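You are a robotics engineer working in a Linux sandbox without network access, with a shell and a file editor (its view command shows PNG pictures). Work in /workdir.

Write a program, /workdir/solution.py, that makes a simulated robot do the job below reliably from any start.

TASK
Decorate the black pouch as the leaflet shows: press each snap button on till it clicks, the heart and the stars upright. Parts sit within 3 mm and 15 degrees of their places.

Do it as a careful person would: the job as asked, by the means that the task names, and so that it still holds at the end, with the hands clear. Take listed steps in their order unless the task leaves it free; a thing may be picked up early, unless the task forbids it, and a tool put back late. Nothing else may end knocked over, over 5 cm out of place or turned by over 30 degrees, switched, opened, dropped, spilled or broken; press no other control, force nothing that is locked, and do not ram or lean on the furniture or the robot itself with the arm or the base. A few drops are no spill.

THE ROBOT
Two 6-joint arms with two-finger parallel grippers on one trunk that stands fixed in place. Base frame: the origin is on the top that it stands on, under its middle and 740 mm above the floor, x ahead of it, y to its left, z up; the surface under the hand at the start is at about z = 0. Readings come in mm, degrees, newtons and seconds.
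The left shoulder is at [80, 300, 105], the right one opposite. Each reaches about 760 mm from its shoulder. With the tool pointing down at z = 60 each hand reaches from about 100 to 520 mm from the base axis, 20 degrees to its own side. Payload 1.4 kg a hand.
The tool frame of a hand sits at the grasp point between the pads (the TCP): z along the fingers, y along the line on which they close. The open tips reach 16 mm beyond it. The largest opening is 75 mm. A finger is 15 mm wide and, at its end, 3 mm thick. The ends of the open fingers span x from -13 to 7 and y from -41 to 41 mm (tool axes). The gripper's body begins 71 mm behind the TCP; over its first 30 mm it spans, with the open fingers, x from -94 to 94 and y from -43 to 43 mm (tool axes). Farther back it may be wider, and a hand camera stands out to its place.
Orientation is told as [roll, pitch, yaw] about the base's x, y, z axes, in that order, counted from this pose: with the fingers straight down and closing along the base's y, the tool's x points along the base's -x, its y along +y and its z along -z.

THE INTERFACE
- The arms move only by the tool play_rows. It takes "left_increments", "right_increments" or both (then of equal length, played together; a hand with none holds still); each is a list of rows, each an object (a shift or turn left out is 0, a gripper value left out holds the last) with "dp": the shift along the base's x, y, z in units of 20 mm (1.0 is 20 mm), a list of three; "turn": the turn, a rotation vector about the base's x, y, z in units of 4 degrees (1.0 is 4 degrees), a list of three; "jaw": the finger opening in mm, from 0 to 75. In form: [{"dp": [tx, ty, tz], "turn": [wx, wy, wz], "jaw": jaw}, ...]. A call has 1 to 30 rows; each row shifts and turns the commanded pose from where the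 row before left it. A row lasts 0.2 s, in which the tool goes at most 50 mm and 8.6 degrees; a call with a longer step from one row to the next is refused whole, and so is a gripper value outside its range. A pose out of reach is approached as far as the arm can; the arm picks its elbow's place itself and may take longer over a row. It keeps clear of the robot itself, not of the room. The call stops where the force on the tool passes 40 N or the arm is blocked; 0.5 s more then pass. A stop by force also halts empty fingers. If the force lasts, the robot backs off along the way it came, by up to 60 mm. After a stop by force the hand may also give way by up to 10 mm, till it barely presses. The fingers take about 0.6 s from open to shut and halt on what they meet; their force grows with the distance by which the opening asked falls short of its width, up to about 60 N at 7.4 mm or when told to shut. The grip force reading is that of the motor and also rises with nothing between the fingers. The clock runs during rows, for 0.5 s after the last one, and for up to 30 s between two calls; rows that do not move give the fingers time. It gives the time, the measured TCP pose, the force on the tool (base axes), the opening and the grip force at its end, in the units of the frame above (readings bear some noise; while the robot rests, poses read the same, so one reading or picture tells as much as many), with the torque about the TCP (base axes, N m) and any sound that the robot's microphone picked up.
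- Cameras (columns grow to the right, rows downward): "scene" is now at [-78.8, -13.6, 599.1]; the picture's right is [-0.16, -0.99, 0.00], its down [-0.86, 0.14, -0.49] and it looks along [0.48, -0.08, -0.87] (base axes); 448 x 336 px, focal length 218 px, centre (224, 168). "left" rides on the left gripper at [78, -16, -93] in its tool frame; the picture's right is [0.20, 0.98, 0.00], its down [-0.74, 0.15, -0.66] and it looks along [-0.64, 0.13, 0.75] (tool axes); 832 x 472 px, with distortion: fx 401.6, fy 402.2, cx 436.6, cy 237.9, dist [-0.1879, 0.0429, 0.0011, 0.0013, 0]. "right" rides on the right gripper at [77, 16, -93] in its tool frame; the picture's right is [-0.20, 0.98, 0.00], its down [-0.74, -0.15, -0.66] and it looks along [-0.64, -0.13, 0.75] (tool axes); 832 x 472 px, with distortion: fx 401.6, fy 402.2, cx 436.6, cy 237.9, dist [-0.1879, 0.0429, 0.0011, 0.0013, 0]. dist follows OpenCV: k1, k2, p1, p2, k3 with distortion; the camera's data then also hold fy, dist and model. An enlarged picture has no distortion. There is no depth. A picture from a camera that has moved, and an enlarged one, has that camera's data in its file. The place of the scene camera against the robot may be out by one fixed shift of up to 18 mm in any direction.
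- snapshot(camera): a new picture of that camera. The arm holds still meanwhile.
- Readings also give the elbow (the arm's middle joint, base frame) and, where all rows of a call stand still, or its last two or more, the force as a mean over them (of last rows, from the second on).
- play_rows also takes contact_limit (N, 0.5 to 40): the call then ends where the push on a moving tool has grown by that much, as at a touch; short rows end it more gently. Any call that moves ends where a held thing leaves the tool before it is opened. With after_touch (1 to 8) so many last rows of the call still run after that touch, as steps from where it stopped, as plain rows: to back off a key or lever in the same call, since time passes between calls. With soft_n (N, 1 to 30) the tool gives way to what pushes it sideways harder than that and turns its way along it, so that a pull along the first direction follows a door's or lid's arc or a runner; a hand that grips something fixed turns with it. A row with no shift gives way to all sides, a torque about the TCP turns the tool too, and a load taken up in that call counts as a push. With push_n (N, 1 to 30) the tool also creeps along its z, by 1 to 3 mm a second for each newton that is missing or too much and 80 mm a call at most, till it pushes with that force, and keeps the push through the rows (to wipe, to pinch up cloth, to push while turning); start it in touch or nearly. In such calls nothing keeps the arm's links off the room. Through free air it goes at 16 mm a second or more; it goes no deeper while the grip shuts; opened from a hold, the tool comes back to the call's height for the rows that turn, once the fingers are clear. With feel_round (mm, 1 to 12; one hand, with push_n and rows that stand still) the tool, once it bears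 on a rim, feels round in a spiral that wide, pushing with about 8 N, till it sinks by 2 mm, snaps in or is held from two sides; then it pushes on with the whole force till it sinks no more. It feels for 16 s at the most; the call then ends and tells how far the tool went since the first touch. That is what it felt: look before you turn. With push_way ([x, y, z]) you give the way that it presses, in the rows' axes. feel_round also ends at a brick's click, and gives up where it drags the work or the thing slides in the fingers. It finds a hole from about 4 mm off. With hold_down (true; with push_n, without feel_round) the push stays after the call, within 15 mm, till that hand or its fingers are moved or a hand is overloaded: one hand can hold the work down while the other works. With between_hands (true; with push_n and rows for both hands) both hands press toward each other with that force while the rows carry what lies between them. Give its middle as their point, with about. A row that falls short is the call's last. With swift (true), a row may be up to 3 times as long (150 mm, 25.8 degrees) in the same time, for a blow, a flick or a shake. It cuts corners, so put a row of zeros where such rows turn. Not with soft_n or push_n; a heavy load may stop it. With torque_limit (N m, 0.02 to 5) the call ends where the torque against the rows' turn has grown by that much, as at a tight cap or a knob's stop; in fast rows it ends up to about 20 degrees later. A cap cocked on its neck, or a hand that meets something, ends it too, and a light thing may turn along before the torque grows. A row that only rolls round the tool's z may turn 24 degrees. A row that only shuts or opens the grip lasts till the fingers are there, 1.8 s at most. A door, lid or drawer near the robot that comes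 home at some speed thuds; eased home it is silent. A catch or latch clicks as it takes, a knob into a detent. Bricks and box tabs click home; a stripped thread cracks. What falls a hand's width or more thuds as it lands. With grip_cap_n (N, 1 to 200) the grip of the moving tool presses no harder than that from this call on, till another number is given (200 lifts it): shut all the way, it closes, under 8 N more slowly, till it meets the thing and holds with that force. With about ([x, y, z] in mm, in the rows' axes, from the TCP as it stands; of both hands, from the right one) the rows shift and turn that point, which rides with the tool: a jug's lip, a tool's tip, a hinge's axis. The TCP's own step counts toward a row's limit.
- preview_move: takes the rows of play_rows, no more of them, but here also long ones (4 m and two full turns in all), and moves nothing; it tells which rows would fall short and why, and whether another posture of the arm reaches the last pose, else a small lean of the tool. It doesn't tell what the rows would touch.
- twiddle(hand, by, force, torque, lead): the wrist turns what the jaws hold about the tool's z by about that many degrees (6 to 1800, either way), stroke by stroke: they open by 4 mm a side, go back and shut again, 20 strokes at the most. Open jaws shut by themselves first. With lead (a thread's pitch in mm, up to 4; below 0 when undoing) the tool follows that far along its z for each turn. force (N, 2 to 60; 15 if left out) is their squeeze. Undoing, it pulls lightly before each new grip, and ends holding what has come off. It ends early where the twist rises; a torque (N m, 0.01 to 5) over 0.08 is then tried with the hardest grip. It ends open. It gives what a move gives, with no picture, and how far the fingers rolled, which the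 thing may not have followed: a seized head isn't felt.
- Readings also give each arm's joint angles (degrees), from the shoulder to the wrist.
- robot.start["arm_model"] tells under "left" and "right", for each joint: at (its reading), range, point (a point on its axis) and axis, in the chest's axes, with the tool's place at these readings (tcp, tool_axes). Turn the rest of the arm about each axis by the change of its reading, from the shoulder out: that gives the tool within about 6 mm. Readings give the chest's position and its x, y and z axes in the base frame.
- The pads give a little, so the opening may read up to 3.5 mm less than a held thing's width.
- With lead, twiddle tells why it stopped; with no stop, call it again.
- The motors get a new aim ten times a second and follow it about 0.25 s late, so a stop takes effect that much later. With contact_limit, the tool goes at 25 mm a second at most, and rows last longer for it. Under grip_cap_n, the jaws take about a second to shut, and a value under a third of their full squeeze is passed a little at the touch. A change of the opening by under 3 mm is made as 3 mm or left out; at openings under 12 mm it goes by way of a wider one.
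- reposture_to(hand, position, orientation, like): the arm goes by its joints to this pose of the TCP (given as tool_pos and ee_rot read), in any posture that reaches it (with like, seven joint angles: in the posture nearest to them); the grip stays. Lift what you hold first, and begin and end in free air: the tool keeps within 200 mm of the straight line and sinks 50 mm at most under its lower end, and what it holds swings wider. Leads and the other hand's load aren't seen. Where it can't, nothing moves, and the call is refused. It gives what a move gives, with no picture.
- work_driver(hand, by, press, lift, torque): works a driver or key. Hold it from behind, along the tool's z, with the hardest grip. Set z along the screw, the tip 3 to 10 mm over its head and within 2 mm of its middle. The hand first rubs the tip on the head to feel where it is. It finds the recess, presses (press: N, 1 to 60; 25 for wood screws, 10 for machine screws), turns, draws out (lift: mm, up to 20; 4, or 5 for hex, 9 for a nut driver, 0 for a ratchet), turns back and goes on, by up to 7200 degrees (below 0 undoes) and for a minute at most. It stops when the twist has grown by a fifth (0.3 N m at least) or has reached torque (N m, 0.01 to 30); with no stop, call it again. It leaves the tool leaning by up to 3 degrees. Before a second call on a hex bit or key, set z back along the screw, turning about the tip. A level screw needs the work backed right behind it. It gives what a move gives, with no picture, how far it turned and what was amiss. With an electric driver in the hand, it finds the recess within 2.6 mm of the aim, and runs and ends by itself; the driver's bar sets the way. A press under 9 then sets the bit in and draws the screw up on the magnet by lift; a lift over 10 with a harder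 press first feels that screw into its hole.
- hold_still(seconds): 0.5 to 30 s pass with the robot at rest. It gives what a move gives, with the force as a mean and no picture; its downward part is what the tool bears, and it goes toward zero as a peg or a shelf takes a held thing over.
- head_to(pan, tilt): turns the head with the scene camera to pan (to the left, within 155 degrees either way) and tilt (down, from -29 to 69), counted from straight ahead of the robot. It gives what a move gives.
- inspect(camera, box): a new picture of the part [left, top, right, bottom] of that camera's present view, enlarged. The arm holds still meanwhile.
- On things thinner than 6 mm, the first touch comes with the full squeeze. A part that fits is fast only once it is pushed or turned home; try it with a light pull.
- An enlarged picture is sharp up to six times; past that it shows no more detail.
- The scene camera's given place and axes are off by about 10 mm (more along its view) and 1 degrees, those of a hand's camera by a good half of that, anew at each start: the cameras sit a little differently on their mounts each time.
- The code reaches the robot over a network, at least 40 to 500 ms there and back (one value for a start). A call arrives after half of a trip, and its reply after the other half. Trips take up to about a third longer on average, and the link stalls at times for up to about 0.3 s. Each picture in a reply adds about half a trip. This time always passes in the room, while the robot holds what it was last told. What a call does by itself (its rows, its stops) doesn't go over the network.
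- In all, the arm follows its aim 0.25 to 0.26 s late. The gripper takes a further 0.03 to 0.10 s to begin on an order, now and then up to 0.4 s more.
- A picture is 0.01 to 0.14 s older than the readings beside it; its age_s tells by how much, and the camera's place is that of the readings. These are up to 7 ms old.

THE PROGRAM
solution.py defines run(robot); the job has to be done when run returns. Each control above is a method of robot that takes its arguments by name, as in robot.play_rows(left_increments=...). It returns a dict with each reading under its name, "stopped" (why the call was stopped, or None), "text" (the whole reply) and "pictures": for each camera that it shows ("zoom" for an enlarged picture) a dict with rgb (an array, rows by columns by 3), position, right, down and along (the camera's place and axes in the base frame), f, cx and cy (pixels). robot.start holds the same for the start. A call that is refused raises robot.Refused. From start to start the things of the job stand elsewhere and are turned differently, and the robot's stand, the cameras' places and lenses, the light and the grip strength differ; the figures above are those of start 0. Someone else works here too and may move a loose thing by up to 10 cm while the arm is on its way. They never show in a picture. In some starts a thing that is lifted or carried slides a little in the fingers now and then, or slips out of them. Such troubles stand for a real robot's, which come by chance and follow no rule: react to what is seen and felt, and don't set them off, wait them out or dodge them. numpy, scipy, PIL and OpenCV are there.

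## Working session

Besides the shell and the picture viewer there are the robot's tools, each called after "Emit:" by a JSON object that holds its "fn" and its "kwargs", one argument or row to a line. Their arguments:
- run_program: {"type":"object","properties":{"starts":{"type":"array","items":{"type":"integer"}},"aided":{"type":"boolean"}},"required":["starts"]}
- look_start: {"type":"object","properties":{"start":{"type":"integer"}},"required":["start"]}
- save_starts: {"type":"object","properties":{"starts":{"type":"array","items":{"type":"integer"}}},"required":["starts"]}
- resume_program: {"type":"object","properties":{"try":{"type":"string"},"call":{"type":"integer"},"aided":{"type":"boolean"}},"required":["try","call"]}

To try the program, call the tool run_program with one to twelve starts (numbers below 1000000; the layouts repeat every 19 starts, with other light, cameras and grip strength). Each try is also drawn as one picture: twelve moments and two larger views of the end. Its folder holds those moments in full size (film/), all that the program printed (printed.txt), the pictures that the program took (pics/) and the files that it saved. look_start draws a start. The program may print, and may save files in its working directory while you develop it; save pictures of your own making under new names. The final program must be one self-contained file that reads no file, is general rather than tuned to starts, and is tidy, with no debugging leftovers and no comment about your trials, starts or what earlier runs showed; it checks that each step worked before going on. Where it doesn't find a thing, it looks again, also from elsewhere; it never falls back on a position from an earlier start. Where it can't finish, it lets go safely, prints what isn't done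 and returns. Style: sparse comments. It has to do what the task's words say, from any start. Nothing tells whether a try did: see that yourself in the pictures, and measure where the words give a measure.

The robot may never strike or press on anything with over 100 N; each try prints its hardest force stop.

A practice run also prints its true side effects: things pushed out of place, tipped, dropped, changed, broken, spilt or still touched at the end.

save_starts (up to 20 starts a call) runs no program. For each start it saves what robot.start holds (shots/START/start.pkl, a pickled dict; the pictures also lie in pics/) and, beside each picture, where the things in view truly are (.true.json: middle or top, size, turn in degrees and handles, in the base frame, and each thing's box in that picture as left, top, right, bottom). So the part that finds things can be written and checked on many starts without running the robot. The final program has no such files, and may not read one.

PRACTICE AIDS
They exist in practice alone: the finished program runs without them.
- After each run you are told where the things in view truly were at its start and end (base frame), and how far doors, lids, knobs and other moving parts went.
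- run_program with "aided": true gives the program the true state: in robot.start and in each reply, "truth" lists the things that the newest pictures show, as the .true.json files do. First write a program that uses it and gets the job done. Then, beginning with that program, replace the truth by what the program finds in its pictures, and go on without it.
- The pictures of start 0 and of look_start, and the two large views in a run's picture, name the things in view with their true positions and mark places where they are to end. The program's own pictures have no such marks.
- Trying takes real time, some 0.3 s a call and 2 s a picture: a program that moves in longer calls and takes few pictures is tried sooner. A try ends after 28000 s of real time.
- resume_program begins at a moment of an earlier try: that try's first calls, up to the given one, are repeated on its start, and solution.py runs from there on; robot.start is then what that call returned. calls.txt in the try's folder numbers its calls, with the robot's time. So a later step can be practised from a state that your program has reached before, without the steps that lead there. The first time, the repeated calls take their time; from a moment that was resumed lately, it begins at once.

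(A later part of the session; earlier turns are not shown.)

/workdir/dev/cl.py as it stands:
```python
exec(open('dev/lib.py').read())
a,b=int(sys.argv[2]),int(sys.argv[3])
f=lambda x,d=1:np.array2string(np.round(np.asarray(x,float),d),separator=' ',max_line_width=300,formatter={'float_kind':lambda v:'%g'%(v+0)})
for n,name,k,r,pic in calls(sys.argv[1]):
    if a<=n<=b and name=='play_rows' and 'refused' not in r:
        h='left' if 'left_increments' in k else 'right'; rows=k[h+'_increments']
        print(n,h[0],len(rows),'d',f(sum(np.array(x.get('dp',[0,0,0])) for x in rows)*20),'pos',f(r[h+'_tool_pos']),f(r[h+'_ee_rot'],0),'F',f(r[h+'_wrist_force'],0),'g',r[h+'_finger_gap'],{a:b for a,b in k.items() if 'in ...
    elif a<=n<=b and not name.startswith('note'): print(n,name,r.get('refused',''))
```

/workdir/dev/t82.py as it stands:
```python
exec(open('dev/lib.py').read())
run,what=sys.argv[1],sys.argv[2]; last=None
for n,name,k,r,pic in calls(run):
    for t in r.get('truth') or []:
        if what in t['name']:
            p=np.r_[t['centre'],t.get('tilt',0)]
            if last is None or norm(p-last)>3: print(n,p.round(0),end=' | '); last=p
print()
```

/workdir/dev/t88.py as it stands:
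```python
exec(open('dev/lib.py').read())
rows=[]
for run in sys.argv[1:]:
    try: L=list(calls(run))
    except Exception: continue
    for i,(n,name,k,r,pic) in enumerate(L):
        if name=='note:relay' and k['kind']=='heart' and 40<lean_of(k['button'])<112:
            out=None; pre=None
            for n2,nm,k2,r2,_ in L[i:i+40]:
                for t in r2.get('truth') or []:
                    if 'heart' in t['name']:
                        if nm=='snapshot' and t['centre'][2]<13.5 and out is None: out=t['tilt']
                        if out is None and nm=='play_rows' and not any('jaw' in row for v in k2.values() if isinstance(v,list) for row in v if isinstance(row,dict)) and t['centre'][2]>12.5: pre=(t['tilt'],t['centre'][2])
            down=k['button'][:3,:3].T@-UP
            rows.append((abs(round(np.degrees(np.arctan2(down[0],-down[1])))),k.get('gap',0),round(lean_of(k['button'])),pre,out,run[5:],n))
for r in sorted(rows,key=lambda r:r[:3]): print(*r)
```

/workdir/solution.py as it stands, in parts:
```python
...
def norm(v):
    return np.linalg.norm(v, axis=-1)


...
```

```bash
cd /workdir && cp -r src src_bak13
cat > dev/x2.py <<'E'
import numpy as np
from scipy.spatial.transform import Rotation
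CAP, PUSH, DRAG, N = 6, 2, 16, 8
def run(robot):
    s = robot.start
    hand = min(('left', 'right'), key=lambda h: s[h + '_tool_pos'][2])
    def show(tag, r):
        t = [t for t in r.get('truth') or [] if 'heart' in t['name']]
        print(tag, np.round(r[hand + '_tool_pos'], 1), 'F', np.round(r[hand + '_wrist_force'], 0), 'gap', r[hand + '_finger_gap'], 'grip', r[hand + '_gripper_force'], [(x['centre'], x.get('tilt')) for x in t], r.get('stopped'))
        return r
    play = lambda rows, **o: robot.play_rows(**{hand + '_increments': rows}, **o)
    z = (Rotation.from_euler('xyz', s[hand + '_ee_rot'], degrees=True).as_matrix() @ np.diag([-1, 1, -1]))[:, 2]
    way = -z * [1, 1, 0]; way /= np.linalg.norm(way)
    show('start', s); print('fingers', z.round(2))
    show('down', play([{}] * 8, push_n=PUSH, push_way=[0, 0, -1]))
    show('cap', play([{'jaw': 0}, {}, {}], grip_cap_n=CAP))
    for k in range(3):
        show('drag', play([{'dp': (way * 2 / 20).tolist()}] * 4, push_n=PUSH, push_way=[0, 0, -1]))
    show('open', play([{'jaw': 33}, {}], grip_cap_n=200))
    show('up', play([{'dp': (-z * 0.5).tolist()}] * 3))
    show('look', robot.snapshot(camera=hand) | {k: v for k, v in s.items() if k.startswith(hand)})
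E
cp dev/x2.py solution.py; python dev/cl.py runs/046_start5 55 62
```

```text
55 inspect 
56 r 7 d [-0.4 0.2 38.4] pos [388.6 -301.7 71.2] [0 32 -72] F [2 -1 -1] g 23.0    
57 r 15 d [37.5 -15 -10.3] pos [426.4 -317 62.8] [-13 -42 -49] F [1 0 0] g 23.0    
58 inspect 
59 r 7 d [-0.4 0.3 -39.1] pos [425.5 -316.8 26.8] [-13 -43 -50] F [0 0 0] g 23.0    
60 r 8 d [0 0 0] pos [426.9 -316.5 13.6] [-13 -43 -50] F [0 -1 3] g 23.0 {'push_n': 2, 'push_way': [0, 0, -1]}   
61 r 2 d [0 0 0] pos [425.4 -318 14.3] [-13 -44 -50] F [0 1 3] g 31.0    
62 r 3 d [-5.9 12.8 13.9] pos [418 -305.5 19] [-14 -43 -49] F [-1 -1 -1] g 31.2    
```

Emit:
{"fn": "resume_program", "kwargs": {
  "try": "046_start5",
  "call": 59,
  "aided": true
}}

```text
start 5: the program ran to its end; ended at 108 s after 8 calls; force stops 0; side effects: none; picture: runs/047_start5/film.png
truly, at the start (base frame, mm): leather pouch middle [305.0, -40.0, 7.0], turned -90.0 degrees; round snap button middle [180.0, 17.0, 8.0], turned 18.0 degrees; star snap button middle [411.0, -7.0, 6.0], turned 50.0 degrees; round snap button middle [411.0, -58.0, 8.0], turned 132.0 degrees; round snap button middle [210.0, 279.0, 8.0], turned 152.0 degrees; round snap button middle [81.0, 111.0, 8.0], turned 132.0 degrees; round snap button middle [416.0, -150.0, 8.0], turned 22.0 degrees; round snap button middle [209.0, -152.0, 8.0], turned 116.0 degrees; heart snap button middle [423.0, -228.0, 7.0], turned 61.0 degrees; star snap button middle [83.0, -134.0, 6.0], turned 127.0 degrees; round snap button middle [161.0, -33.0, 8.0], turned -36.0 degrees; spare snap button middle [318.0, -260.0, 17.0], turned -90.0 degrees; spare snap button middle [318.0, 224.0, 17.0], turned -90.0 degrees; button board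 middle [295.0, -260.0, 6.0], turned -90.0 degrees; button board middle [295.0, 180.0, 6.0], turned -90.0 degrees; leaflet middle [567.0, -14.0, 133.0], turned -90.0 degrees
truly, at the end (base frame, mm): leather pouch middle [305.0, -40.0, 7.0], turned -90.0 degrees; round snap button middle [180.0, 17.0, 8.0], turned 18.0 degrees; round snap button middle [210.0, 279.0, 8.0], turned 152.0 degrees; round snap button middle [81.0, 111.0, 8.0], turned 132.0 degrees; round snap button middle [209.0, -152.0, 8.0], turned 116.0 degrees; heart snap button middle [430.0, -312.0, 8.0], turned 23.0 degrees; star snap button middle [83.0, -134.0, 6.0], turned 127.0 degrees; round snap button middle [161.0, -33.0, 8.0], turned -36.0 degrees; spare snap button middle [318.0, -260.0, 17.0], turned -90.0 degrees; button board middle [295.0, -260.0, 6.0], turned -90.0 degrees; leaflet middle [567.0, -14.0, 133.0], turned -90.0 degrees; suede tassel middle [649.0, -370.0, 305.0], turned -96.0 degrees; suede tassel middle [649.0, -460.0, 305.0], turned -91.0 degrees; suede tassel middle [649.0, -550.0, 305.0], turned -86.0 degrees
start [ 425.1 -317.    27.1] F [ 1. -0.  1.] gap 23.0 grip 51.2 [([432.0, -323.0, 24.0], 103)] None
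fingers [ 0.26 -0.65 -0.71]
down [ 426.8 -316.9   13.7] F [0. 0. 3.] gap 23.0 grip 51.2 [([433.0, -323.0, 12.0], 102)] None
cap [ 426.6 -317.2   13.8] F [ 1. -1.  4.] gap 23.8 grip 8.5 [([433.0, -323.0, 12.0], 102)] None
drag [ 426.4 -313.4   13.6] F [-1. -1.  2.] gap 23.8 grip 8.5 [([433.0, -320.0, 12.0], 101)] None
drag [ 425.7 -309.3   13.2] F [ 1. -1.  4.] gap 23.8 grip 9.0 [([433.0, -316.0, 12.0], 100)] None
drag [ 424.5 -303.6   13.1] F [ 0. -3.  1.] gap 23.8 grip 8.3 [([431.0, -311.0, 12.0], 99)] None
open [ 421.7 -305.    13.4] F [-1. -2.  4.] gap 32.6 grip 0.1 [([430.0, -312.0, 8.0], 97)] None
up [ 408.  -278.7   20.6] F [-1. -1. -1.] gap 32.6 grip 0.0 [([430.0, -312.0, 8.0], 97)] None
look [ 425.1 -317.    27.1] F [ 1. -0.  1.] gap 23.0 grip 51.2 [([430.0, -312.0, 8.0], 97)] None
```

```bash
cd /workdir && sed -i 's/^CAP, PUSH, DRAG, N = .*/CAP, PUSH, DRAG, N = 3, 7, 16, 8/' dev/x2.py && cp dev/x2.py solution.py
```

```text
(no output)
```

Emit:
{"fn": "resume_program", "kwargs": {
  "try": "046_start5",
  "call": 59,
  "aided": true
}}

```text
start 5: the program ran to its end; ended at 108 s after 8 calls; force stops 0; side effects: none; picture: runs/048_start5/film.png
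truly, at the start (base frame, mm): leather pouch middle [305.0, -40.0, 7.0], turned -90.0 degrees; round snap button middle [180.0, 17.0, 8.0], turned 18.0 degrees; star snap button middle [411.0, -7.0, 6.0], turned 50.0 degrees; round snap button middle [411.0, -58.0, 8.0], turned 132.0 degrees; round snap button middle [210.0, 279.0, 8.0], turned 152.0 degrees; round snap button middle [81.0, 111.0, 8.0], turned 132.0 degrees; round snap button middle [416.0, -150.0, 8.0], turned 22.0 degrees; round snap button middle [209.0, -152.0, 8.0], turned 116.0 degrees; heart snap button middle [423.0, -228.0, 7.0], turned 61.0 degrees; star snap button middle [83.0, -134.0, 6.0], turned 127.0 degrees; round snap button middle [161.0, -33.0, 8.0], turned -36.0 degrees; spare snap button middle [318.0, -260.0, 17.0], turned -90.0 degrees; spare snap button middle [318.0, 224.0, 17.0], turned -90.0 degrees; button board middle [295.0, -260.0, 6.0], turned -90.0 degrees; button board middle [295.0, 180.0, 6.0], turned -90.0 degrees; leaflet middle [567.0, -14.0, 133.0], turned -90.0 degrees
truly, at the end (base frame, mm): leather pouch middle [304.0, -39.0, 7.0], turned -90.0 degrees; round snap button middle [180.0, 17.0, 8.0], turned 18.0 degrees; round snap button middle [210.0, 279.0, 8.0], turned 152.0 degrees; round snap button middle [81.0, 111.0, 8.0], turned 132.0 degrees; round snap button middle [209.0, -152.0, 8.0], turned 116.0 degrees; heart snap button middle [437.0, -330.0, 7.0], turned -19.0 degrees; star snap button middle [83.0, -134.0, 6.0], turned 127.0 degrees; round snap button middle [161.0, -33.0, 8.0], turned -36.0 degrees; spare snap button middle [318.0, -260.0, 17.0], turned -90.0 degrees; button board middle [295.0, -260.0, 6.0], turned -90.0 degrees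; leaflet middle [567.0, -14.0, 133.0], turned -90.0 degrees; suede tassel middle [649.0, -370.0, 305.0], turned -96.0 degrees; suede tassel middle [649.0, -460.0, 305.0], turned -91.0 degrees; suede tassel middle [649.0, -550.0, 305.0], turned -86.0 degrees
start [ 425.1 -317.    27.1] F [ 1. -0.  1.] gap 23.0 grip 51.2 [([432.0, -323.0, 24.0], 103)] None
fingers [ 0.26 -0.65 -0.71]
down [ 427.2 -317.8   13.4] F [-1.  0.  4.] gap 23.0 grip 51.2 [([434.0, -323.0, 12.0], 102)] None
cap [ 427.2 -318.1   13.4] F [ 0. -0.  5.] gap 23.8 grip 6.2 [([434.0, -323.0, 12.0], 101)] None
drag [ 427.2 -315.5   12.9] F [-4. -2.  5.] gap 23.8 grip 6.1 [([434.0, -322.0, 12.0], 99)] None
drag [ 426.8 -314.    12.3] F [ 2. -1.  7.] gap 23.8 grip 6.3 [([433.0, -322.0, 12.0], 98)] None
drag [ 426.4 -311.9   11.7] F [-2. -3.  5.] gap 23.8 grip 6.3 [([433.0, -320.0, 12.0], 96)] None
open [ 423.9 -312.7   12.4] F [-1. -3.  5.] gap 32.6 grip 0.2 [([437.0, -330.0, 7.0], 180)] None
up [ 413.1 -283.1   14.7] F [ 0. -2. -0.] gap 32.9 grip 0.1 [([437.0, -330.0, 7.0], 180)] None
look [ 425.1 -317.    27.1] F [ 1. -0.  1.] gap 23.0 grip 51.2 [([437.0, -330.0, 7.0], 180)] None
```

```bash
cd /workdir && sed -i 's/^CAP, PUSH, DRAG, N = .*/CAP, PUSH, DRAG, N = 1, 5, 16, 8/; s/for k in range(3)/for k in range(6)/; s#way \* 2 / 20#way * 2.5 / 20#' dev/x2.py && cp dev/x2.py solution.py
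```

```text
(no output)
```

Emit:
{"fn": "resume_program", "kwargs": {
  "try": "046_start5",
  "call": 59,
  "aided": true
}}

```text
start 5: the program ran to its end; ended at 113 s after 11 calls; force stops 0; side effects: none; picture: runs/049_start5/film.png
truly, at the start (base frame, mm): leather pouch middle [305.0, -40.0, 7.0], turned -90.0 degrees; round snap button middle [180.0, 17.0, 8.0], turned 18.0 degrees; star snap button middle [411.0, -7.0, 6.0], turned 50.0 degrees; round snap button middle [411.0, -58.0, 8.0], turned 132.0 degrees; round snap button middle [210.0, 279.0, 8.0], turned 152.0 degrees; round snap button middle [81.0, 111.0, 8.0], turned 132.0 degrees; round snap button middle [416.0, -150.0, 8.0], turned 22.0 degrees; round snap button middle [209.0, -152.0, 8.0], turned 116.0 degrees; heart snap button middle [423.0, -228.0, 7.0], turned 61.0 degrees; star snap button middle [83.0, -134.0, 6.0], turned 127.0 degrees; round snap button middle [161.0, -33.0, 8.0], turned -36.0 degrees; spare snap button middle [318.0, -260.0, 17.0], turned -90.0 degrees; spare snap button middle [318.0, 224.0, 17.0], turned -90.0 degrees; button board middle [295.0, -260.0, 6.0], turned -90.0 degrees; button board middle [295.0, 180.0, 6.0], turned -90.0 degrees; leaflet middle [567.0, -14.0, 133.0], turned -90.0 degrees
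truly, at the end (base frame, mm): leather pouch middle [284.0, -6.0, 7.0], turned -89.0 degrees; round snap button middle [180.0, 17.0, 8.0], turned 18.0 degrees; round snap button middle [210.0, 279.0, 8.0], turned 152.0 degrees; round snap button middle [81.0, 111.0, 8.0], turned 132.0 degrees; round snap button middle [416.0, -150.0, 8.0], turned 22.0 degrees; round snap button middle [209.0, -152.0, 8.0], turned 116.0 degrees; heart snap button middle [434.0, -300.0, 7.0], turned -19.0 degrees; star snap button middle [83.0, -134.0, 6.0], turned 127.0 degrees; round snap button middle [161.0, -33.0, 8.0], turned -36.0 degrees; spare snap button middle [318.0, -260.0, 17.0], turned -90.0 degrees; button board middle [295.0, -260.0, 6.0], turned -90.0 degrees; leaflet middle [567.0, -14.0, 133.0], turned -90.0 degrees; suede tassel middle [649.0, -370.0, 305.0], turned -96.0 degrees; suede tassel middle [649.0, -460.0, 305.0], turned -91.0 degrees; button board middle [295.0, 180.0, 6.0], turned -90.0 degrees
start [ 425.1 -317.    27.1] F [ 1. -0.  1.] gap 23.0 grip 51.2 [([432.0, -323.0, 24.0], 103)] None
fingers [ 0.26 -0.65 -0.71]
down [ 427.  -316.8   13.6] F [-0.  0.  4.] gap 23.0 grip 51.2 [([434.0, -322.0, 12.0], 102)] None
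cap [ 427.3 -318.4   13.9] F [1. 2. 3.] gap 24.0 grip 4.9 [([434.0, -323.0, 12.0], 102)] None
drag [ 426.7 -315.    12.9] F [1. 1. 4.] gap 24.0 grip 5.9 [([434.0, -322.0, 12.0], 99)] None
drag [ 426.5 -310.4   12.3] F [ 0. -3.  5.] gap 24.0 grip 4.6 [([433.0, -318.0, 12.0], 98)] None
drag [ 425.7 -303.6   11.7] F [-2. -4.  5.] gap 24.0 grip 4.9 [([433.0, -312.0, 12.0], 97)] None
drag [ 424.  -296.5   11.5] F [-1. -3.  4.] gap 24.0 grip 4.7 [([432.0, -304.0, 12.0], 96)] None
drag [ 422.1 -288.    11.7] F [-2. -4.  6.] gap 24.0 grip 5.1 [([430.0, -296.0, 12.0], 96)] None
drag [ 420.  -280.3   11.7] F [ 3. -4.  6.] gap 24.0 grip 4.9 [([428.0, -288.0, 12.0], 95)] None
open [ 418.  -280.4   12. ] F [ 2. -3.  6.] gap 32.9 grip 0.1 [([434.0, -300.0, 7.0], 180)] None
up [ 400.5 -250.    15.2] F [-1. -2.  0.] gap 32.9 grip 0.1 [([434.0, -300.0, 7.0], 180)] None
look [ 425.1 -317.    27.1] F [ 1. -0.  1.] gap 23.0 grip 51.2 [([434.0, -300.0, 7.0], 180)] None
```

```bash
cd /workdir && python dev/t88.py runs/038_* runs/039_* runs/040_* runs/043_* runs/046_* 2>&1 | cut -c1-80 | awk '{printf "%s | ", $0; if (NR%2==0) print ""}'; sed -n 1,75p src/d_button.py
```

```text
0 11 89 (90, 28.0) 180 040_start83 720 | 0 11 89 (90, 28.0) 180 040_start83 729 | 
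0 11 90 (90, 25.0) 180 040_start68 92 | 1 0 99 (99, 13.0) 180 039_start80 58 | 
1 11 90 (90, 27.0) 180 040_start83 433 | 1 11 90 (91, 22.0) 90 040_start83 465 | 
1 11 90 (91, 24.0) None 040_start83 779 | 1 22 86 (88, 30.0) 180 040_start86 202 | 
1 22 91 (91, 41.0) 180 040_start68 156 | 2 11 90 (92, 29.0) 180 040_start81 252 | 
3 11 90 (88, 26.0) 180 040_start77 266 | 3 11 90 (90, 25.0) 180 040_start89 74 | 
4 11 92 (90, 25.0) 180 040_start83 389 | 6 0 101 (100, 13.0) 180 039_start83 64 | 
6 11 89 (92, 24.0) 180 040_start71 194 | 33 0 98 (103, 24.0) 180 046_start5 55 | 
35 0 98 (102, 19.0) 180 046_start9 421 | 37 0 94 (100, 16.0) 97 040_start86 91 | 
37 11 92 (93, 16.0) 180 040_start77 415 | 40 11 91 (91, 17.0) 180 040_start77 238 | 
41 0 58 (60, 18.0) 18 046_start0 363 | 41 0 105 (106, 19.0) 180 046_start9 378 | 
41 0 106 (106, 27.0) 180 046_start5 308 | 41 11 93 (93, 16.0) 90 040_start91 406 | 
42 0 103 (102, 18.0) 180 046_start5 425 | 42 0 105 (106, 13.0) 90 046_start9 476 | 
42 0 107 (106, 23.0) 180 046_start5 83 | 42 11 90 (89, 31.0) 180 040_start77 319 | 
42 11 90 (88, 33.0) 180 040_start92 151 | 42 11 91 (90, 33.0) 180 040_start71 270 | 
42 11 92 (91, 16.0) 180 040_start68 56 | 42 11 93 (90, 14.0) 180 040_start71 163 | 
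43 0 50 (53, 17.0) 18 040_start83 267 | 43 0 53 (54, 19.0) 18 038_start69 240 | 
43 0 102 (103, 19.0) 180 046_start9 270 | 43 0 103 (104, 20.0) 180 046_start9 357 | 
43 0 104 (104, 18.0) 180 046_start9 240 | 43 11 90 (89, 31.0) 15 040_start68 242 | 
43 11 101 (96, 36.0) 180 040_start86 265 | 44 0 76 (77, 18.0) None 046_start9 963 | 
44 0 91 (100, 15.0) 97 040_start91 477 | 44 0 107 (108, 17.0) 180 046_start5 356 | 
44 0 111 (106, 20.0) 180 046_start5 398 | 44 11 97 (95, 20.0) 180 040_start86 316 | 
45 0 96 (101, 16.0) 180 039_start86 342 | 46 11 90 (97, 19.0) 90 040_start83 227 | 
49 11 92 (92, 19.0) 90 040_start83 628 | 51 0 101 (102, 20.0) 97 038_start69 72 | 
51 11 99 (99, 18.0) 90 040_start91 88 | 53 11 93 (93, 20.0) 180 040_start83 549 | 
56 22 87 (84, 31.0) 90 040_start71 563 | 63 0 88 (107, 15.0) 180 040_start86 372 | 
65 0 101 (102, 17.0) 180 039_start86 148 | 133 0 101 (101, 16.0) None 046_start5 444 | 
134 11 89 (91, 29.0) 180 040_start86 147 | 134 11 91 (90, 36.0) 180 040_start81 152 | 
135 11 90 (90, 33.0) 97 040_start89 210 | 136 0 103 (101, 16.0) 180 046_start9 400 | 
136 11 89 (90, 32.0) 180 040_start83 595 | 137 11 90 (90, 31.0) 180 040_start71 528 | 
137 11 90 (90, 31.0) 180 040_start81 187 | 137 11 90 (90, 30.0) 180 040_start83 410 | 
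137 11 90 (89, 32.0) 180 040_start83 691 | 137 11 90 (89, 32.0) None 040_start86 405 | 
137 11 91 (91, 32.0) 97 040_start71 299 | 138 11 90 (91, 30.0) 97 040_start71 218 | 
138 11 90 (89, 32.0) 180 040_start83 332 | 138 11 90 (89, 33.0) 180 040_start91 443 | 
140 11 91 (90, 31.0) 180 040_start83 520 | 142 11 90 (91, 36.0) 180 040_start68 179 | 
143 11 84 (91, 27.0) 180 040_start71 482 | 143 11 88 (92, 24.0) 180 040_start77 296 | 
144 0 85 (113, 22.0) 180 046_start5 378 | 146 11 93 (99, 24.0) 97 040_start81 311 | 
147 11 91 (91, 37.0) 180 040_start77 344 | 172 0 100 (99, 16.0) 97 038_start72 73 | 
173 0 103 (105, 17.0) 180 046_start9 452 | 175 0 101 (104, 18.0) 97 046_start5 268 | 
175 11 89 (89, 36.0) 180 040_start77 383 | 176 0 46 (48, 14.0) 18 040_start71 327 | 
176 0 59 (62, 14.0) 18 046_start0 105 | 177 0 99 (99, 18.0) None 040_start77 437 | 
177 0 100 (102, 15.0) 97 046_start0 203 | 177 0 106 (102, 17.0) 97 039_start80 102 | 
178 0 59 (59, 24.0) 18 038_start72 104 | 178 0 99 (99, 17.0) 180 040_start68 123 | 
178 0 102 (102, 13.0) 97 046_start9 299 | 178 0 103 (104, 16.0) 97 046_start0 252 | 
179 0 72 (73, 13.0) 180 046_start0 230 | 179 0 99 (99, 15.0) 97 038_start76 83 | 
179 0 99 (103, 22.0) 180 040_start71 102 | 179 0 99 (99, 18.0) 97 040_start91 340 | 
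179 11 90 (91, 41.0) 180 040_start86 55 | 180 0 43 (46, 16.0) 18 039_start80 131 | 
180 0 55 (58, 13.0) 18 046_start0 296 | 180 0 68 (69, 14.0) 180 040_start91 382 | 
180 0 98 (99, 13.0) 97 038_start77 167 | 180 0 110 (111, 13.0) 97 046_start0 56 | 

# ---------------------------------------------------------------- the buttons (origin at the stud's end, z through the face, y upright)

STUD, HEART_LEAN = 3.0, 18.0
MAT = np.array([0.82, 0.94, 1.0])
COLOURS = {"red": (352, 20, 0.45), "orange": (26, 15, 0.45), "yellow": (47, 14, 0.45), "green": (108, 34, 0.4),
           "teal": (176, 20, 0.52), "blue": (216, 22, 0.55), "purple": (263, 28, 0.36),
           "heart": (332, 20, 0.24), "star": (44, 26, 0.14)}


def hue_map(view, balance):
    hsv = cv2.cvtColor(view.rgb * balance.astype(np.float32), cv2.COLOR_RGB2HSV)
    return hsv[..., 0], hsv[..., 1] * hsv[..., 2] / (hsv[..., 2] + 25), hsv[..., 2]


def colour_maps(hues, kind):
    """The pixels that have a button's colour; for gold, once more without the pale ones, such as wood."""
    hue, width, least = COLOURS[kind]
    return [(np.abs(wrap(hues[0] - hue)) < width) & (hues[1] > pale) for pale in (least, 0.42)[:1 + (kind == "star")]]


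def chroma_map(view, kind):
    """How far each pixel leans toward a button's hue; unlike colour_maps it keeps edges in their place."""
    way = np.cos(np.radians(COLOURS[kind][0] - np.array([0, 120, 240])))
    return cv2.GaussianBlur(view.rgb @ way.astype(np.float32), (0, 0), 0.8)


def mat_balance(view, camera, places):
    """Colour gains that take out a camera's cast, going by places where there is mostly mat."""
    pixels = view.project(apply(inv(camera), places))
    colours = view.sample(view.rgb, pixels[None])[0][view.shows(pixels)] + 6
    if len(colours) < 50:
        return np.ones(3)
    colours = colours[colours.sum(1) > 0.6 * np.percentile(colours.sum(1), 90)]
    blue = np.log(colours[:, 2] / colours[:, 0])
    gain = MAT / np.median(colours[np.abs(blue - np.percentile(blue, 70, method="nearest")) < 0.04], 0)
    return gain / gain.mean()


def tints(view, balance):
    """How much bluer and greener than the mat each pixel is, and its brightness, as logarithms."""
    r, g, b = np.log((cv2.GaussianBlur(view.rgb, (0, 0), 0.7) + 6) * balance / MAT).transpose(2, 0, 1)
    return b - r, g - (r + b) / 2, (r + g + b) / 3


def mat_map(tint):
    tinted = (np.abs(tint[0] - 0.02) < 0.085) & (np.abs(tint[1]) < 0.04)
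    return tinted & (tint[2] > np.percentile(tint[2][tinted], 75) - 0.9) if tinted.any() else tinted


def metal_map(tint):
    """The pixels that may show bare metal, which is redder than the mat but has little colour."""
    mat = mat_map(tint)
    grey = (tint[0] / 2 + tint[1] < -0.055) & (ndimage.maximum_filter(np.abs(tint[0]), 5) < 0.6)
    return grey & (tint[2] > np.median(tint[2][mat] if mat.any() else tint[2]) - 1.3)


def rings(outline, levels):
    return np.array([outline * [scale, scale, 0] + [0, 0, z] for scale, z in levels])


def ring_axes(ring):
    along = unit(np.roll(ring, -1, 0) - np.roll(ring, 1, 0))
    return along, np.cross(along, UP)


def stack_outline(view, pose, stack):
    """The silhouette of like rings, one over the other."""
    along, out = ring_axes(stack[0])
    normals = picture_normals(view, pose, stack[len(stack) // 2], along, out)
    level = (view.project(apply(pose, stack)) * normals).sum(-1).argmax(0)
    return stack[level, np.arange(len(level))], normals


class Shape:
```

```bash
cd /workdir
for s in 1 8 12 14; do echo "== $s"; python dev/t82.py runs/046_start$s heart; python dev/rep.py runs/046_start$s 0 9999 grasp,relay,setback,topple,shut | cut -c1-110 | uniq -f1 | head -42; done
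```

```text
== 1
1 [ 186. -121.    7.   18.] | 54 [ 185. -120.   15.   18.] | 56 [ 186. -121.   52.   18.] | 57 [ 192. -116.    7.   18.] | 73 [ 192. -115.   19.   17.] | 75 [ 192. -115.   51.   17.] | 76 [168.  90.  57.  19.] | 77 [222.   6.  12.  97.] | 152 [211.  10.  13.  79.] | 153 [215.   8.  12.  97.] | 173 [227.   7.  12.  97.] | 174 [231.   7.  12.  97.] | 409 [230.   6.  12.  93.] | 410 [232.   0.  12.  97.] | 412 [234.  -3.  12.  97.] | 491 [230.  -5.  12.  98.] | 
38 grasp l 6.6 tilt 9 q [-66 47 64 71 -5 63]
43 grasp l 6.3 tilt 18 q [-70 46 63 71 2 68]
53 shut [0.3 -0.6 0.3] 26.1
57 setback 0 dropped on purpose
61 grasp l 6.2 tilt 18 q [-69 46 63 71 1 62]
72 shut [-0.6 0.8 1.4] 25.7
77 setback 0 dropped on purpose
106 grasp r 47.7 tilt 76 q [63 29 93 73 14 110]
124 grasp r 103.0 tilt 68 q [57 16 113 49 26 109]
127 setback 0 the heart button doesn't lie as it did
148 grasp r 120.8 tilt 92 q [70 3 131 27 1 93]
148 topple r 30.0 [207.7 6.1 3.9] [0.96 -0.27 -0.03]
168 grasp l 98.6 tilt 48 q [-68 -1 139 11 22 50]
168 topple r 24.9 [222.6 3.3 -3.3] [-0.95 0.28 0.1]
195 grasp r 107.8 tilt 68 q [63 34 84 72 -18 -71]
198 setback 0 the heart button doesn't lie as it did
214 grasp l 102.4 tilt 60 q [-71 19 112 42 33 65]
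218 setback 0 the heart button doesn't lie as it did
231 grasp r 59.0 tilt 76 q [65 28 96 70 6 112]
250 grasp r 163.3 tilt 88 q [66 1 133 24 4 96]
256 setback 0 the heart button doesn't lie as it did
277 grasp l 65.1 tilt 96 q [-73 7 130 28 7 -109]
280 setback 0 the heart button doesn't lie as it did
301 grasp r 77.1 tilt 76 q [66 28 97 69 4 112]
319 grasp r 68.3 tilt 48 q [73 14 118 41 -39 -90]
322 setback 0 the heart button doesn't lie as it did
343 grasp l 81.8 tilt 92 q [-55 14 117 35 -2 54]
346 setback 0 the heart button doesn't lie as it did
360 grasp r 90.3 tilt 76 q [66 29 95 70 4 111]
378 grasp r 86.2 tilt 68 q [55 18 109 52 26 109]
381 setback 0 the heart button doesn't lie as it did
407 grasp l 153.8 tilt 84 q [-59 38 84 69 6 59]
411 setback 0 the heart button doesn't lie as it did
429 grasp r 103.8 tilt 68 q [62 31 95 73 9 114]
448 grasp r 127.3 tilt 76 q [56 12 116 41 -8 -73]
451 setback 0 the heart button doesn't lie as it did
471 grasp r 115.4 tilt 68 q [61 31 95 73 10 115]
489 grasp r 143.2 tilt 80 q [65 36 91 64 4 85]
493 setback 0 the heart button doesn't lie as it did
513 grasp l 110.9 tilt 68 q [-49 36 92 58 -20 42]
518 setback 0 the heart button doesn't lie as it did
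543 grasp l 208.3 tilt 64 q [-61 2 133 14 10 56]
== 8
1 [135. -10.   7.  18.] | 43 [134.  -8.  16.  18.] | 45 [135. -10.  52.  18.] | 46 [280.  43.  23. 157.] | 
35 grasp l 9.5 tilt 9 q [-74 35 84 68 -1 -3]
42 shut [-0.6 -0.7 -0.7] 26.1
46 setback 0 dropped on purpose
233 setback 0 no loose heart button is to be seen
590 STOP None
590 setback 0 the right arm fell short of a pose
761 setback 0 no loose heart button is to be seen
== 12
1 [ 228. -270.    7.   18.] | 45 [ 226. -269.   19.   18.] | 47 [ 226. -269.   54.   18.] | 48 [ 252. -248.    7.   18.] | 64 [ 251. -248.   19.   18.] | 66 [ 252. -248.   53.   18.] | 67 [ 379. -339.   57.    9.] | 68 [397. -28.   7. 180.] | 
37 grasp r 6.0 tilt 18 q [-5 -13 141 53 -1 -79]
44 shut [0.6 -0.4 0] 26.1
48 setback 0 dropped on purpose
52 grasp r 8.3 tilt 9 q [-2 0 131 54 4 -69]
63 shut [0.8 0.6 -0.1] 26.1
68 setback 0 dropped on purpose
209 setback 0 no loose heart button is to be seen
== 14
4 [ 175. -424.    7.   18.] | 63 [ 176. -423.   19.   18.] | 65 [ 175. -423.   54.   18.] | 66 [ 137. -360.    7.  180.] | 
54 grasp r 4.1 tilt 18 q [-48 -8 137 50 -2 -12]
62 shut [-0.1 1.7 -1.3] 25.9
66 setback 0 dropped on purpose
231 setback 0 no hand can get at the heart button
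```

```bash
cd /workdir && python dev/rep.py runs/046_start12 66 400 measure,setback | cut -c1-110 | head -30; python dev/rep.py runs/046_start14 66 400 measure,setback | cut -c1-110 | head -30; cat dev/zs.py; sed -n 75,330p src/d_button.py
```

```text
68 setback 0 dropped on purpose
72 measure r heart 0.3 ('[292.2 -2.2 31.5]', 180)
73 measure r heart 0.42 ('[297.1 32.4 23.4]', 167)
74 measure r heart 0.0 False
77 measure r heart 0.32 ('[292.1 52.6 13.1]', 180)
78 measure r heart 0.32 ('[308.1 34.8 9.7]', 178)
79 measure r heart 0.05 ('[308.4 78.9 35]', 176)
82 measure r heart 0.47 ('[316 42 -11.9]', 168)
83 measure r heart 0.48 ('[292.1 85.7 47.1]', 176)
84 measure r heart 0.35 ('[309.2 37.2 8.5]', 178)
87 measure r heart 0.0 False
88 measure r heart 0.0 False
89 measure r heart 0.0 False
92 measure r heart 0.29 ('[292 -2.6 31.3]', 180)
93 measure r heart 0.4 ('[310 31.5 2.9]', 172)
94 measure r heart 0.0 False
97 measure r heart 0.43 ('[317.8 27.6 -4.4]', 174)
98 measure r heart 0.03 ('[313.6 83.9 30.3]', 178)
99 measure r heart 0.46 ('[284.6 8.1 18]', 169)
105 measure l heart 0.58 ('[335.4 208.5 11.7]', 169)
108 measure l heart 0.59 ('[341.8 212.7 0.7]', 170)
111 measure l heart 0.55 ('[335.7 203.9 2.3]', 170)
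161 measure r heart 0.53 ('[50.5 -73.2 24.9]', 178)
165 measure r heart 0.53 ('[64.7 -86 30.1]', 172)
169 measure r heart 0.53 ('[51.8 -74.4 18.7]', 176)
173 measure l heart 0.49 ('[348.9 390 10.4]', 178)
176 measure l heart 0.56 ('[351.6 450.7 17.7]', 172)
179 measure l heart 0.56 ('[356.7 455.8 8.7]', 170)
182 measure l heart 0.56 ('[356.3 451.6 8.2]', 171)
185 measure l heart 0.57 ('[296.6 226.3 11.8]', 175)
66 setback 0 dropped on purpose
70 measure r heart 0.37 ('[319.4 -277.4 6.6]', 178)
71 measure r heart 0.61 ('[359.7 -396.7 27.7]', 176)
72 measure r heart 0.39 ('[377.3 -265 24.9]', 173)
75 measure r heart 0.61 ('[384.6 -413.9 5.7]', 170)
76 measure r heart 0.0 False
79 measure r heart 0.37 ('[317.2 -350.3 33.7]', 179)
80 measure r heart 0.0 False
81 measure r heart 0.57 ('[346.3 -322.9 19.9]', 165)
84 measure r heart 0.0 False
85 measure r heart 0.0 False
86 measure r heart 0.4 ('[333 -245.4 36.7]', 178)
89 measure r heart 0.0 False
90 measure r heart 0.37 ('[316.5 -284.1 15.4]', 178)
91 measure r heart 0.28 ('[326.7 -400.4 29.8]', 177)
94 measure r heart 0.0 False
95 measure r heart 0.53 ('[364.4 -290.7 25.3]', 163)
96 measure r heart 0.38 ('[359.4 -342.7 33.8]', 180)
106 measure r heart 0.54 ('[201.5 -185.5 2.6]', 173)
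109 measure r heart 0.57 ('[204.2 -183 0.5]', 173)
112 measure r heart 0.55 ('[202.4 -188.7 6.6]', 169)
121 measure r heart 0.55 ('[199.4 -176.6 3.9]', 167)
124 measure r heart 0.57 ('[195.1 -181.6 3.1]', 172)
127 measure r heart 0.57 ('[205.6 -178.7 -0.5]', 171)
132 measure r heart 0.54 ('[209.5 -181 -8.1]', 166)
135 measure r heart 0.53 ('[195.2 -182.4 6.4]', 174)
138 measure r heart 0.55 ('[203.1 -178.4 6.1]', 168)
143 measure r heart 0.51 ('[201.8 -174.1 -9.1]', 171)
148 measure r heart 0.51 ('[207.2 -181.8 -3.6]', 169)
153 measure r heart 0.53 ('[200.2 -176.6 0.6]', 168)
"python dev/zs.py RUN [a b size] -> /tmp/z.png, the zoom pictures"
import glob,cv2,sys,numpy as np
num=lambda f:int(f.split('/')[-1].split('_')[0])
a,b,S=[int(x) for x in sys.argv[2:5]] if len(sys.argv)>2 else (0,9999,84)
fs=[f for f in sorted(glob.glob(sys.argv[1]+'/pics/*zoom.png'),key=num) if a<=num(f)<=b]
ims=[]; C=1400//S
for f in fs:
    im=cv2.imread(f); h,w=im.shape[:2]; im=cv2.resize(im[:,(w-h)//2:(w+h)//2],(S,S),interpolation=cv2.INTER_AREA); cv2.putText(im,str(num(f)),(1,10),0,.35,(0,0,255),1); ims.append(im)
while len(ims)%C: ims.append(ims[0]*0)
cv2.imwrite('/tmp/z.png',np.vstack([np.hstack(ims[k:k+C]) for k in range(0,len(ims),C)]))
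class Shape:
    """layers holds (rings, coloured) from the stud up."""

    def __init__(self, layers, period, rim):
        self.layers, self.period = layers, period
        stud = rings(circle(8), [(2.8, 0)])[0]
        self.hull = np.concatenate([stud, *rings(rim, [(1, STUD)]), *(s.reshape(-1, 3) for s, _ in layers)])
        self.middle = np.array([0, 0, 8.0])

    def draw(self, view, pose, low, scale, size):
        canvas = np.zeros((size, size), np.uint8)
        for stack, coloured in self.layers[::1 if inv(pose)[2, 3] > 8 else -1]:
            pixels = np.clip((view.project(apply(pose, stack)) - low) * scale * 16, -3e4, 3e4).astype(np.int32)
            if self.period == 0:
                cv2.fillConvexPoly(canvas, cv2.convexHull(pixels.reshape(-1, 2)), coloured, shift=4)
                continue
            for t in np.linspace(0, 1, 9):
                cv2.fillPoly(canvas, [(pixels[0] * (1 - t) + pixels[-1] * t).astype(np.int32)], coloured, shift=4)
        return canvas

    def outline(self, view, pose):
        stack, eye = self.layers[-1][0], inv(pose)[:3, 3]
        points, normals = stack_outline(view, pose, stack)
        if self.period:
            keep = self.smooth
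            if self is STAR:
                # Gold seen at a grazing angle mirrors the dark.
                facing = (ring_axes(stack[0])[1] * unit(eye - points)).sum(1)
                keep = keep & ((facing < 0) | (facing > 0.3))
            points, normals = points[keep], normals[keep]
            if self is STAR and abs(unit(eye - self.middle)[2]) < 0.5:
                ridges = rings(stack[0, ::16], [(0.97, z) for z in np.linspace(5, 12, 8)]).reshape(-1, 3)
                points, normals = np.r_[points, ridges], np.r_[normals, picture_normals(view, pose, ridges, UP, ridges * [1, 1, 0])]
            scale = 3 * pose[2, 3] / view.f[0]
            low = view.project(apply(pose, self.middle)) - 72 / scale
            beside = (view.project(apply(pose, points)) - low) * scale + 2.5 * normals
            keep = view.sample(self.draw(view, pose, low, scale, 144), beside[None])[0] == 0
            return points[keep], normals[keep]
        if eye[2] < 0.2 * norm(eye):
            points, normals = points[:0], normals[:0]
        for ring, way in zip(self.layers[1][0], (-1, 1)):
            along, out = ring_axes(ring)
            near = (out * unit(eye - ring)).sum(1) > 0.2
            if near.any():
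                points = np.r_[points, ring[near]]
                normals = np.r_[normals, picture_normals(view, pose, ring[near], along[near], way * UP)]
        return points, normals


def round_shape(band=(5.35, 10.35), dome=(8.92, 11.45, 4.47)):
    radius, centre, height = dome
    cap = [(radius * np.cos(a), centre + height * np.sin(a)) for a in np.linspace(0.135, 1.35, 10)]
    ring = circle(64)
    return Shape([(rings(ring, [(10, STUD), (10, band[0])]), 0), (rings(ring, [(10.05, band[0]), (10.05, band[1])]), 1),
                  (rings(ring, [(10, band[1]), (10, centre)]), 0), (rings(ring, cap), 1)], 0, ring * 10)


def star_shape(outer=14.15, inner=6.8, levels=((1, 3.95), (1, 12.05), (0.96, 13.2))):
    corners = circle(10) @ rz(90).T * np.tile([outer, inner], 5)[:, None]
    t = np.arange(8)[:, None] / 8
    ring = np.concatenate([a + t * (b - a) for a, b in zip(corners, np.roll(corners, -1, 0))])
    shape = Shape([(rings(ring, levels), 1)], 72, ring)
    shape.smooth = np.arange(80) % 8 > 0
    return shape


def heart_ring(width, height, lift):
    t = np.linspace(0, 2 * np.pi, 2000)
    curve = np.c_[-width * np.sin(t) ** 3, height * (13 * np.cos(t) - 5 * np.cos(2 * t) - 2 * np.cos(3 * t) - np.cos(4 * t)) / 16]
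    length = np.r_[0, np.cumsum(norm(np.diff(curve, axis=0)))]
    at = np.arange(80) * length[-1] / 80
    return np.c_[np.interp(at, length, curve[:, 0]), np.interp(at, length, curve[:, 1]) + lift, np.zeros(80)]


def heart_shapes():
    """The heart as its pink face shows it, and as its metal back does."""
    body, face = heart_ring(13.6, 13.6, 2.1), heart_ring(12.95, 12.75, 2.5)
    shapes = (Shape([(rings(body, [(1, STUD), (1, 11.0)]), 0), (rings(face, [(1, 10.5), (0.91, 13.5)]), 1)], 360, body),
              Shape([(rings(body, [(1, STUD), (1, STUD + 0.3)]), 1)], 360, body))
    for shape in shapes:
        shape.smooth = np.abs(wrap(np.arange(80), 40)) > 2
    return shapes


ROUND, STAR = round_shape(), star_shape()
HEART, HEART_BACK = heart_shapes()
SHAPES = {**dict.fromkeys(COLOURS, ROUND), "star": STAR, "heart": HEART}


def shape_seen(kind, pose):
    """The shape that a button at a pose in the camera's frame shows."""
    return HEART_BACK if kind == "heart" and inv(pose)[2, 3] < 0 else SHAPES[kind]


def contrasts(view, kind, shape):
    """Images in which a shape may stand out from what is round it."""
    return [chroma_map(view, kind)] + [sign * cv2.GaussianBlur(view.grey, (0, 0), 0.8) for sign in (1, -1) if shape is HEART_BACK]


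def stud_side(view, pose, known=False):
    """A star has the same outline from both sides; gives its pose with the stud where the picture shows it.
    A known pose is turned over only by a plain view."""
    def colours(at, points):
        return np.log(view.sample(view.rgb, view.project(apply(at, points))[None])[0] + 12)

    stud = rings(circle(16), [(r, z) for r in (0.8, 1.6, 2.4) for z in (0.5, 1.5, 2.5)]).reshape(-1, 3)
    facing = unit(inv(pose)[:3, 3] - STAR.middle)[2]
    both = pose, pose @ frame(ry(180), (0, 0, 17.15))
    near, far = both if facing < 0 else both[::-1]
    middle, face = (np.median(colours(near, points) @ [1, 0, -1]) for points in (stud, circle(24) * 5.8 + 4 * UP))
    if face > (0.25 if abs(facing) > 0.35 else 0.5) and abs(facing) > 0.3:
        return near if middle < 0.45 * face else far
    if known:
        return pose
    glint, other = (colours(at, stud).mean(1).std() for at in (near, far))
    return near if glint > (other if abs(facing) < 0.3 else 0.22) else far


def lying_turns(shape, tipped):
    """Ways in which a button may lie on the table."""
    spins = np.arange(0, shape.period or 1, 12)
    if shape is HEART_BACK:
        return [rz(spin) @ rx(180) for spin in spins]
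    if not tipped:
        return [rz(spin) @ rx(-HEART_LEAN * (shape is HEART)) for spin in spins]
    turns = [lean @ rz(spin) for lean in (np.eye(3), rx(180), *(turn(20 * way) for way in circle(10))) for spin in spins]
    turns += [rz(a) @ rx(90) @ rz(spin) for a in range(0, 360, 15) for spin in spins[::6 if shape is STAR else 3]]
    return turns + [rz(a) @ rx(lean) @ rz(spin) for lean in (45, 65, 135) for a in range(0, 360, 30) for spin in spins[::3]]


def lean_of(pose):
    return angle(pose[:3, 2], UP)


def unsteady(pose):
    """A doubt about a pose in which a button rests only if it leans on something."""
    return 0.1 * (35 < lean_of(pose) < 72 or 112 < lean_of(pose) < 160)


class Blob:
    """A patch of one colour in a picture, to be compared with a shape."""
    SIZE = 72

    def __init__(self, view, mask, depth):
        self.view = view
        self.middle = np.array([columns.mean(), rows.mean()])
        self.scale = self.SIZE / 54 * depth / view.f[0] / norm(view.rays(self.middle))
        self.low = self.middle - self.SIZE / 2 / self.scale
        self.pixels = grid((35.5, 35.5), (35.5, 35.5), 1, 0)[..., :2] / self.scale + self.low
        self.mask = view.sample(mask.astype(np.float32), self.pixels) > 0.5
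        self.hidden = ~view.shows(self.pixels, 0)

    def draw(self, shape, pose):
        return (shape.draw(self.view, pose, self.low, self.scale, self.SIZE) > 0) & ~self.hidden

    def overlap(self, shape, pose):
        drawn = self.draw(shape, pose)
        return (drawn & self.mask).sum() / max(1, (drawn | (self.mask & ~self.hidden)).sum())

    def centred(self, shape, pose):
        """The pose shifted so that the shape's picture has the blob's middle."""
        rows, columns = np.nonzero(self.draw(shape, pose))
        if len(rows) < 10:
            return pose
        off = np.diff(self.view.rays([np.array([columns.mean(), rows.mean()]) / self.scale + self.low, self.middle]), axis=0)[0]
        return shifted(pose, off * pose[2, 3])


def fit_button(view, image, shape, pose, spread, fingers=None, reaches=(1.5, 1.0, 0.6, 0.5), search=3.0):
    """Fit a shape to a chroma map. fingers is the tool in the camera's frame and its opening."""
    about = frame(None, shape.middle)

    def outline(at):
        at = at @ inv(about)
        points, normals = shape.outline(view, at)
        free = np.ones(len(points), bool)
        if fingers:
            free = ~behind_fingers(view, *fingers, view.project(apply(at, points)), 0.8 * view.f[0] / at[2, 3])
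        return points[free] - shape.middle, normals[free]

    pose = pose @ about
    spread = np.r_[spread[:5], spread[5] if shape.period else 0.01]
    points, normals = outline(pose)
    if len(points) < 12:
        return pose @ inv(about), 0.0
    scale = view.f[0] / pose[2, 3]
    shifts = grid((0, 0), (search, search), 0.4, 0).reshape(-1, 1, 3)
    pixels = view.project(apply(pose, points)) + shifts[..., :2] * scale
    steps = view.sample(image, pixels - 0.6 * scale * normals) - view.sample(image, pixels + 0.6 * scale * normals)
    best = (np.sign(steps) * np.sqrt(np.abs(steps))).mean(1).argmax()
    least = max(4.0, 0.08 * np.percentile(steps[best], 80))
    pose, share = fit_outline(view, image, shifted(pose, shifts[best, 0]), outline, reaches, spread, least)
    return pose @ inv(about), share


def measure_button(view, image, mask, shape, camera, floor=0.0, tipped=False):
    """The pose (in the camera's frame) of the button that a mask shows, and how well it fits, up to 1."""
    place = on_plane(camera, view.rays([columns.mean(), rows.mean()]), floor + 10)
    blob = Blob(view, mask, apply(inv(camera), place)[2])
    guesses = []
    for rot in lying_turns(shape, tipped):
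        pose = blob.centred(shape, inv(camera) @ frame(rot, place - rot @ shape.middle))
        guesses.append((blob.overlap(shape, pose) - unsteady(camera @ pose), pose))
    fits = []
    for _, pose in sorted(guesses, key=lambda guess: -guess[0])[:8 if tipped else 5]:
        pose, share = fit_button(view, image, shape, pose, [8, 8, 8, *(3 * [7] if tipped else [2, 2, 6])], reaches=(3, 2, 1.5, 1, 0.6, 0.5), search=1.6)
        fits.append((0.5 * share + 0.5 * blob.overlap(shape, pose) - unsteady(camera @ pose), pose))
    quality, pose = max(fits, key=lambda fit: fit[0])
    return pose, quality


def patches(image, close):
    """The labels of a colour map's patches, gaps of close pixels bridged, and the largest ones' labels."""
    solid = image.astype(np.uint8)
    size = 2 * int(close / 2) + 1
    joined = cv2.dilate(solid, cv2.getStructuringElement(cv2.MORPH_ELLIPSE, (size, size)))
    count, labels = cv2.connectedComponents(joined)
    labels *= solid
    areas = np.bincount(labels.ravel(), minlength=count)
    return labels, [k for k in 1 + np.argsort(-areas[1:])[:60] if areas[k] > 5]


def colour_spots(view, camera, image, height):
    """Place, area and breadth (mm, across the line of sight) of each patch, were it at that height."""
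    labels, largest = patches(image, 1.5 * view.f[0] / camera[2, 3] + 1)
    boxes = ndimage.find_objects(labels)
    for k in largest:
        rows, columns = boxes[k - 1]
        pixels = np.argwhere(labels[rows, columns] == k)[:, ::-1] + [columns.start, rows.start]
        rays = view.rays(pixels.mean(0) + [(0, 0), (1, 0), (0, 1)])
        place = on_plane(camera, rays[0], height)
        if norm(place - camera[:3, 3]) < 1300:
            axes = (unit(rays[1:]) - unit(rays[0])) * norm(place - camera[:3, 3])
            yield place, len(pixels) * norm(np.cross(*axes)), 2 * norm((pixels - pixels.mean(0)) @ axes).max()


def spot_buttons(view, camera, balance):
    """What may be buttons, as kind, place, likeness in size and the share of mat around it."""
    hues, tint = hue_map(view, balance), tints(view, balance)
    mat = mat_map(tint).astype(np.float32)
    # Face down, a button shows its metal back, and a round one a crescent of its colour.
    maps = [([kind], image, 1.0) for kind in COLOURS for image in colour_maps(hues, kind)]
    maps += [(COLOURS, metal_map(tint), 0.24), (["heart"], ndimage.binary_opening((mat == 0) & (hues[1] < 0.4)), 0.24)]
    for kinds, image, weight in maps:
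        for place, size, breadth in colour_spots(view, camera, image, 10):
            crescent = weight == 1 and SHAPES[kinds[0]] is ROUND and size > 14 and 14 < breadth < 26
            if crescent or (40 < size < 750 and breadth < 46):
                around = view.project(apply(inv(camera), place * [1, 1, 0] + circle(24) * 30))
                likeness = max(weight * np.exp(-0.5 * (np.log(size / 300) / 0.7) ** 2), 0.29 * crescent)
                yield from ((kind, place, likeness, view.sample(mat, around[None]).mean()) for kind in kinds)
```

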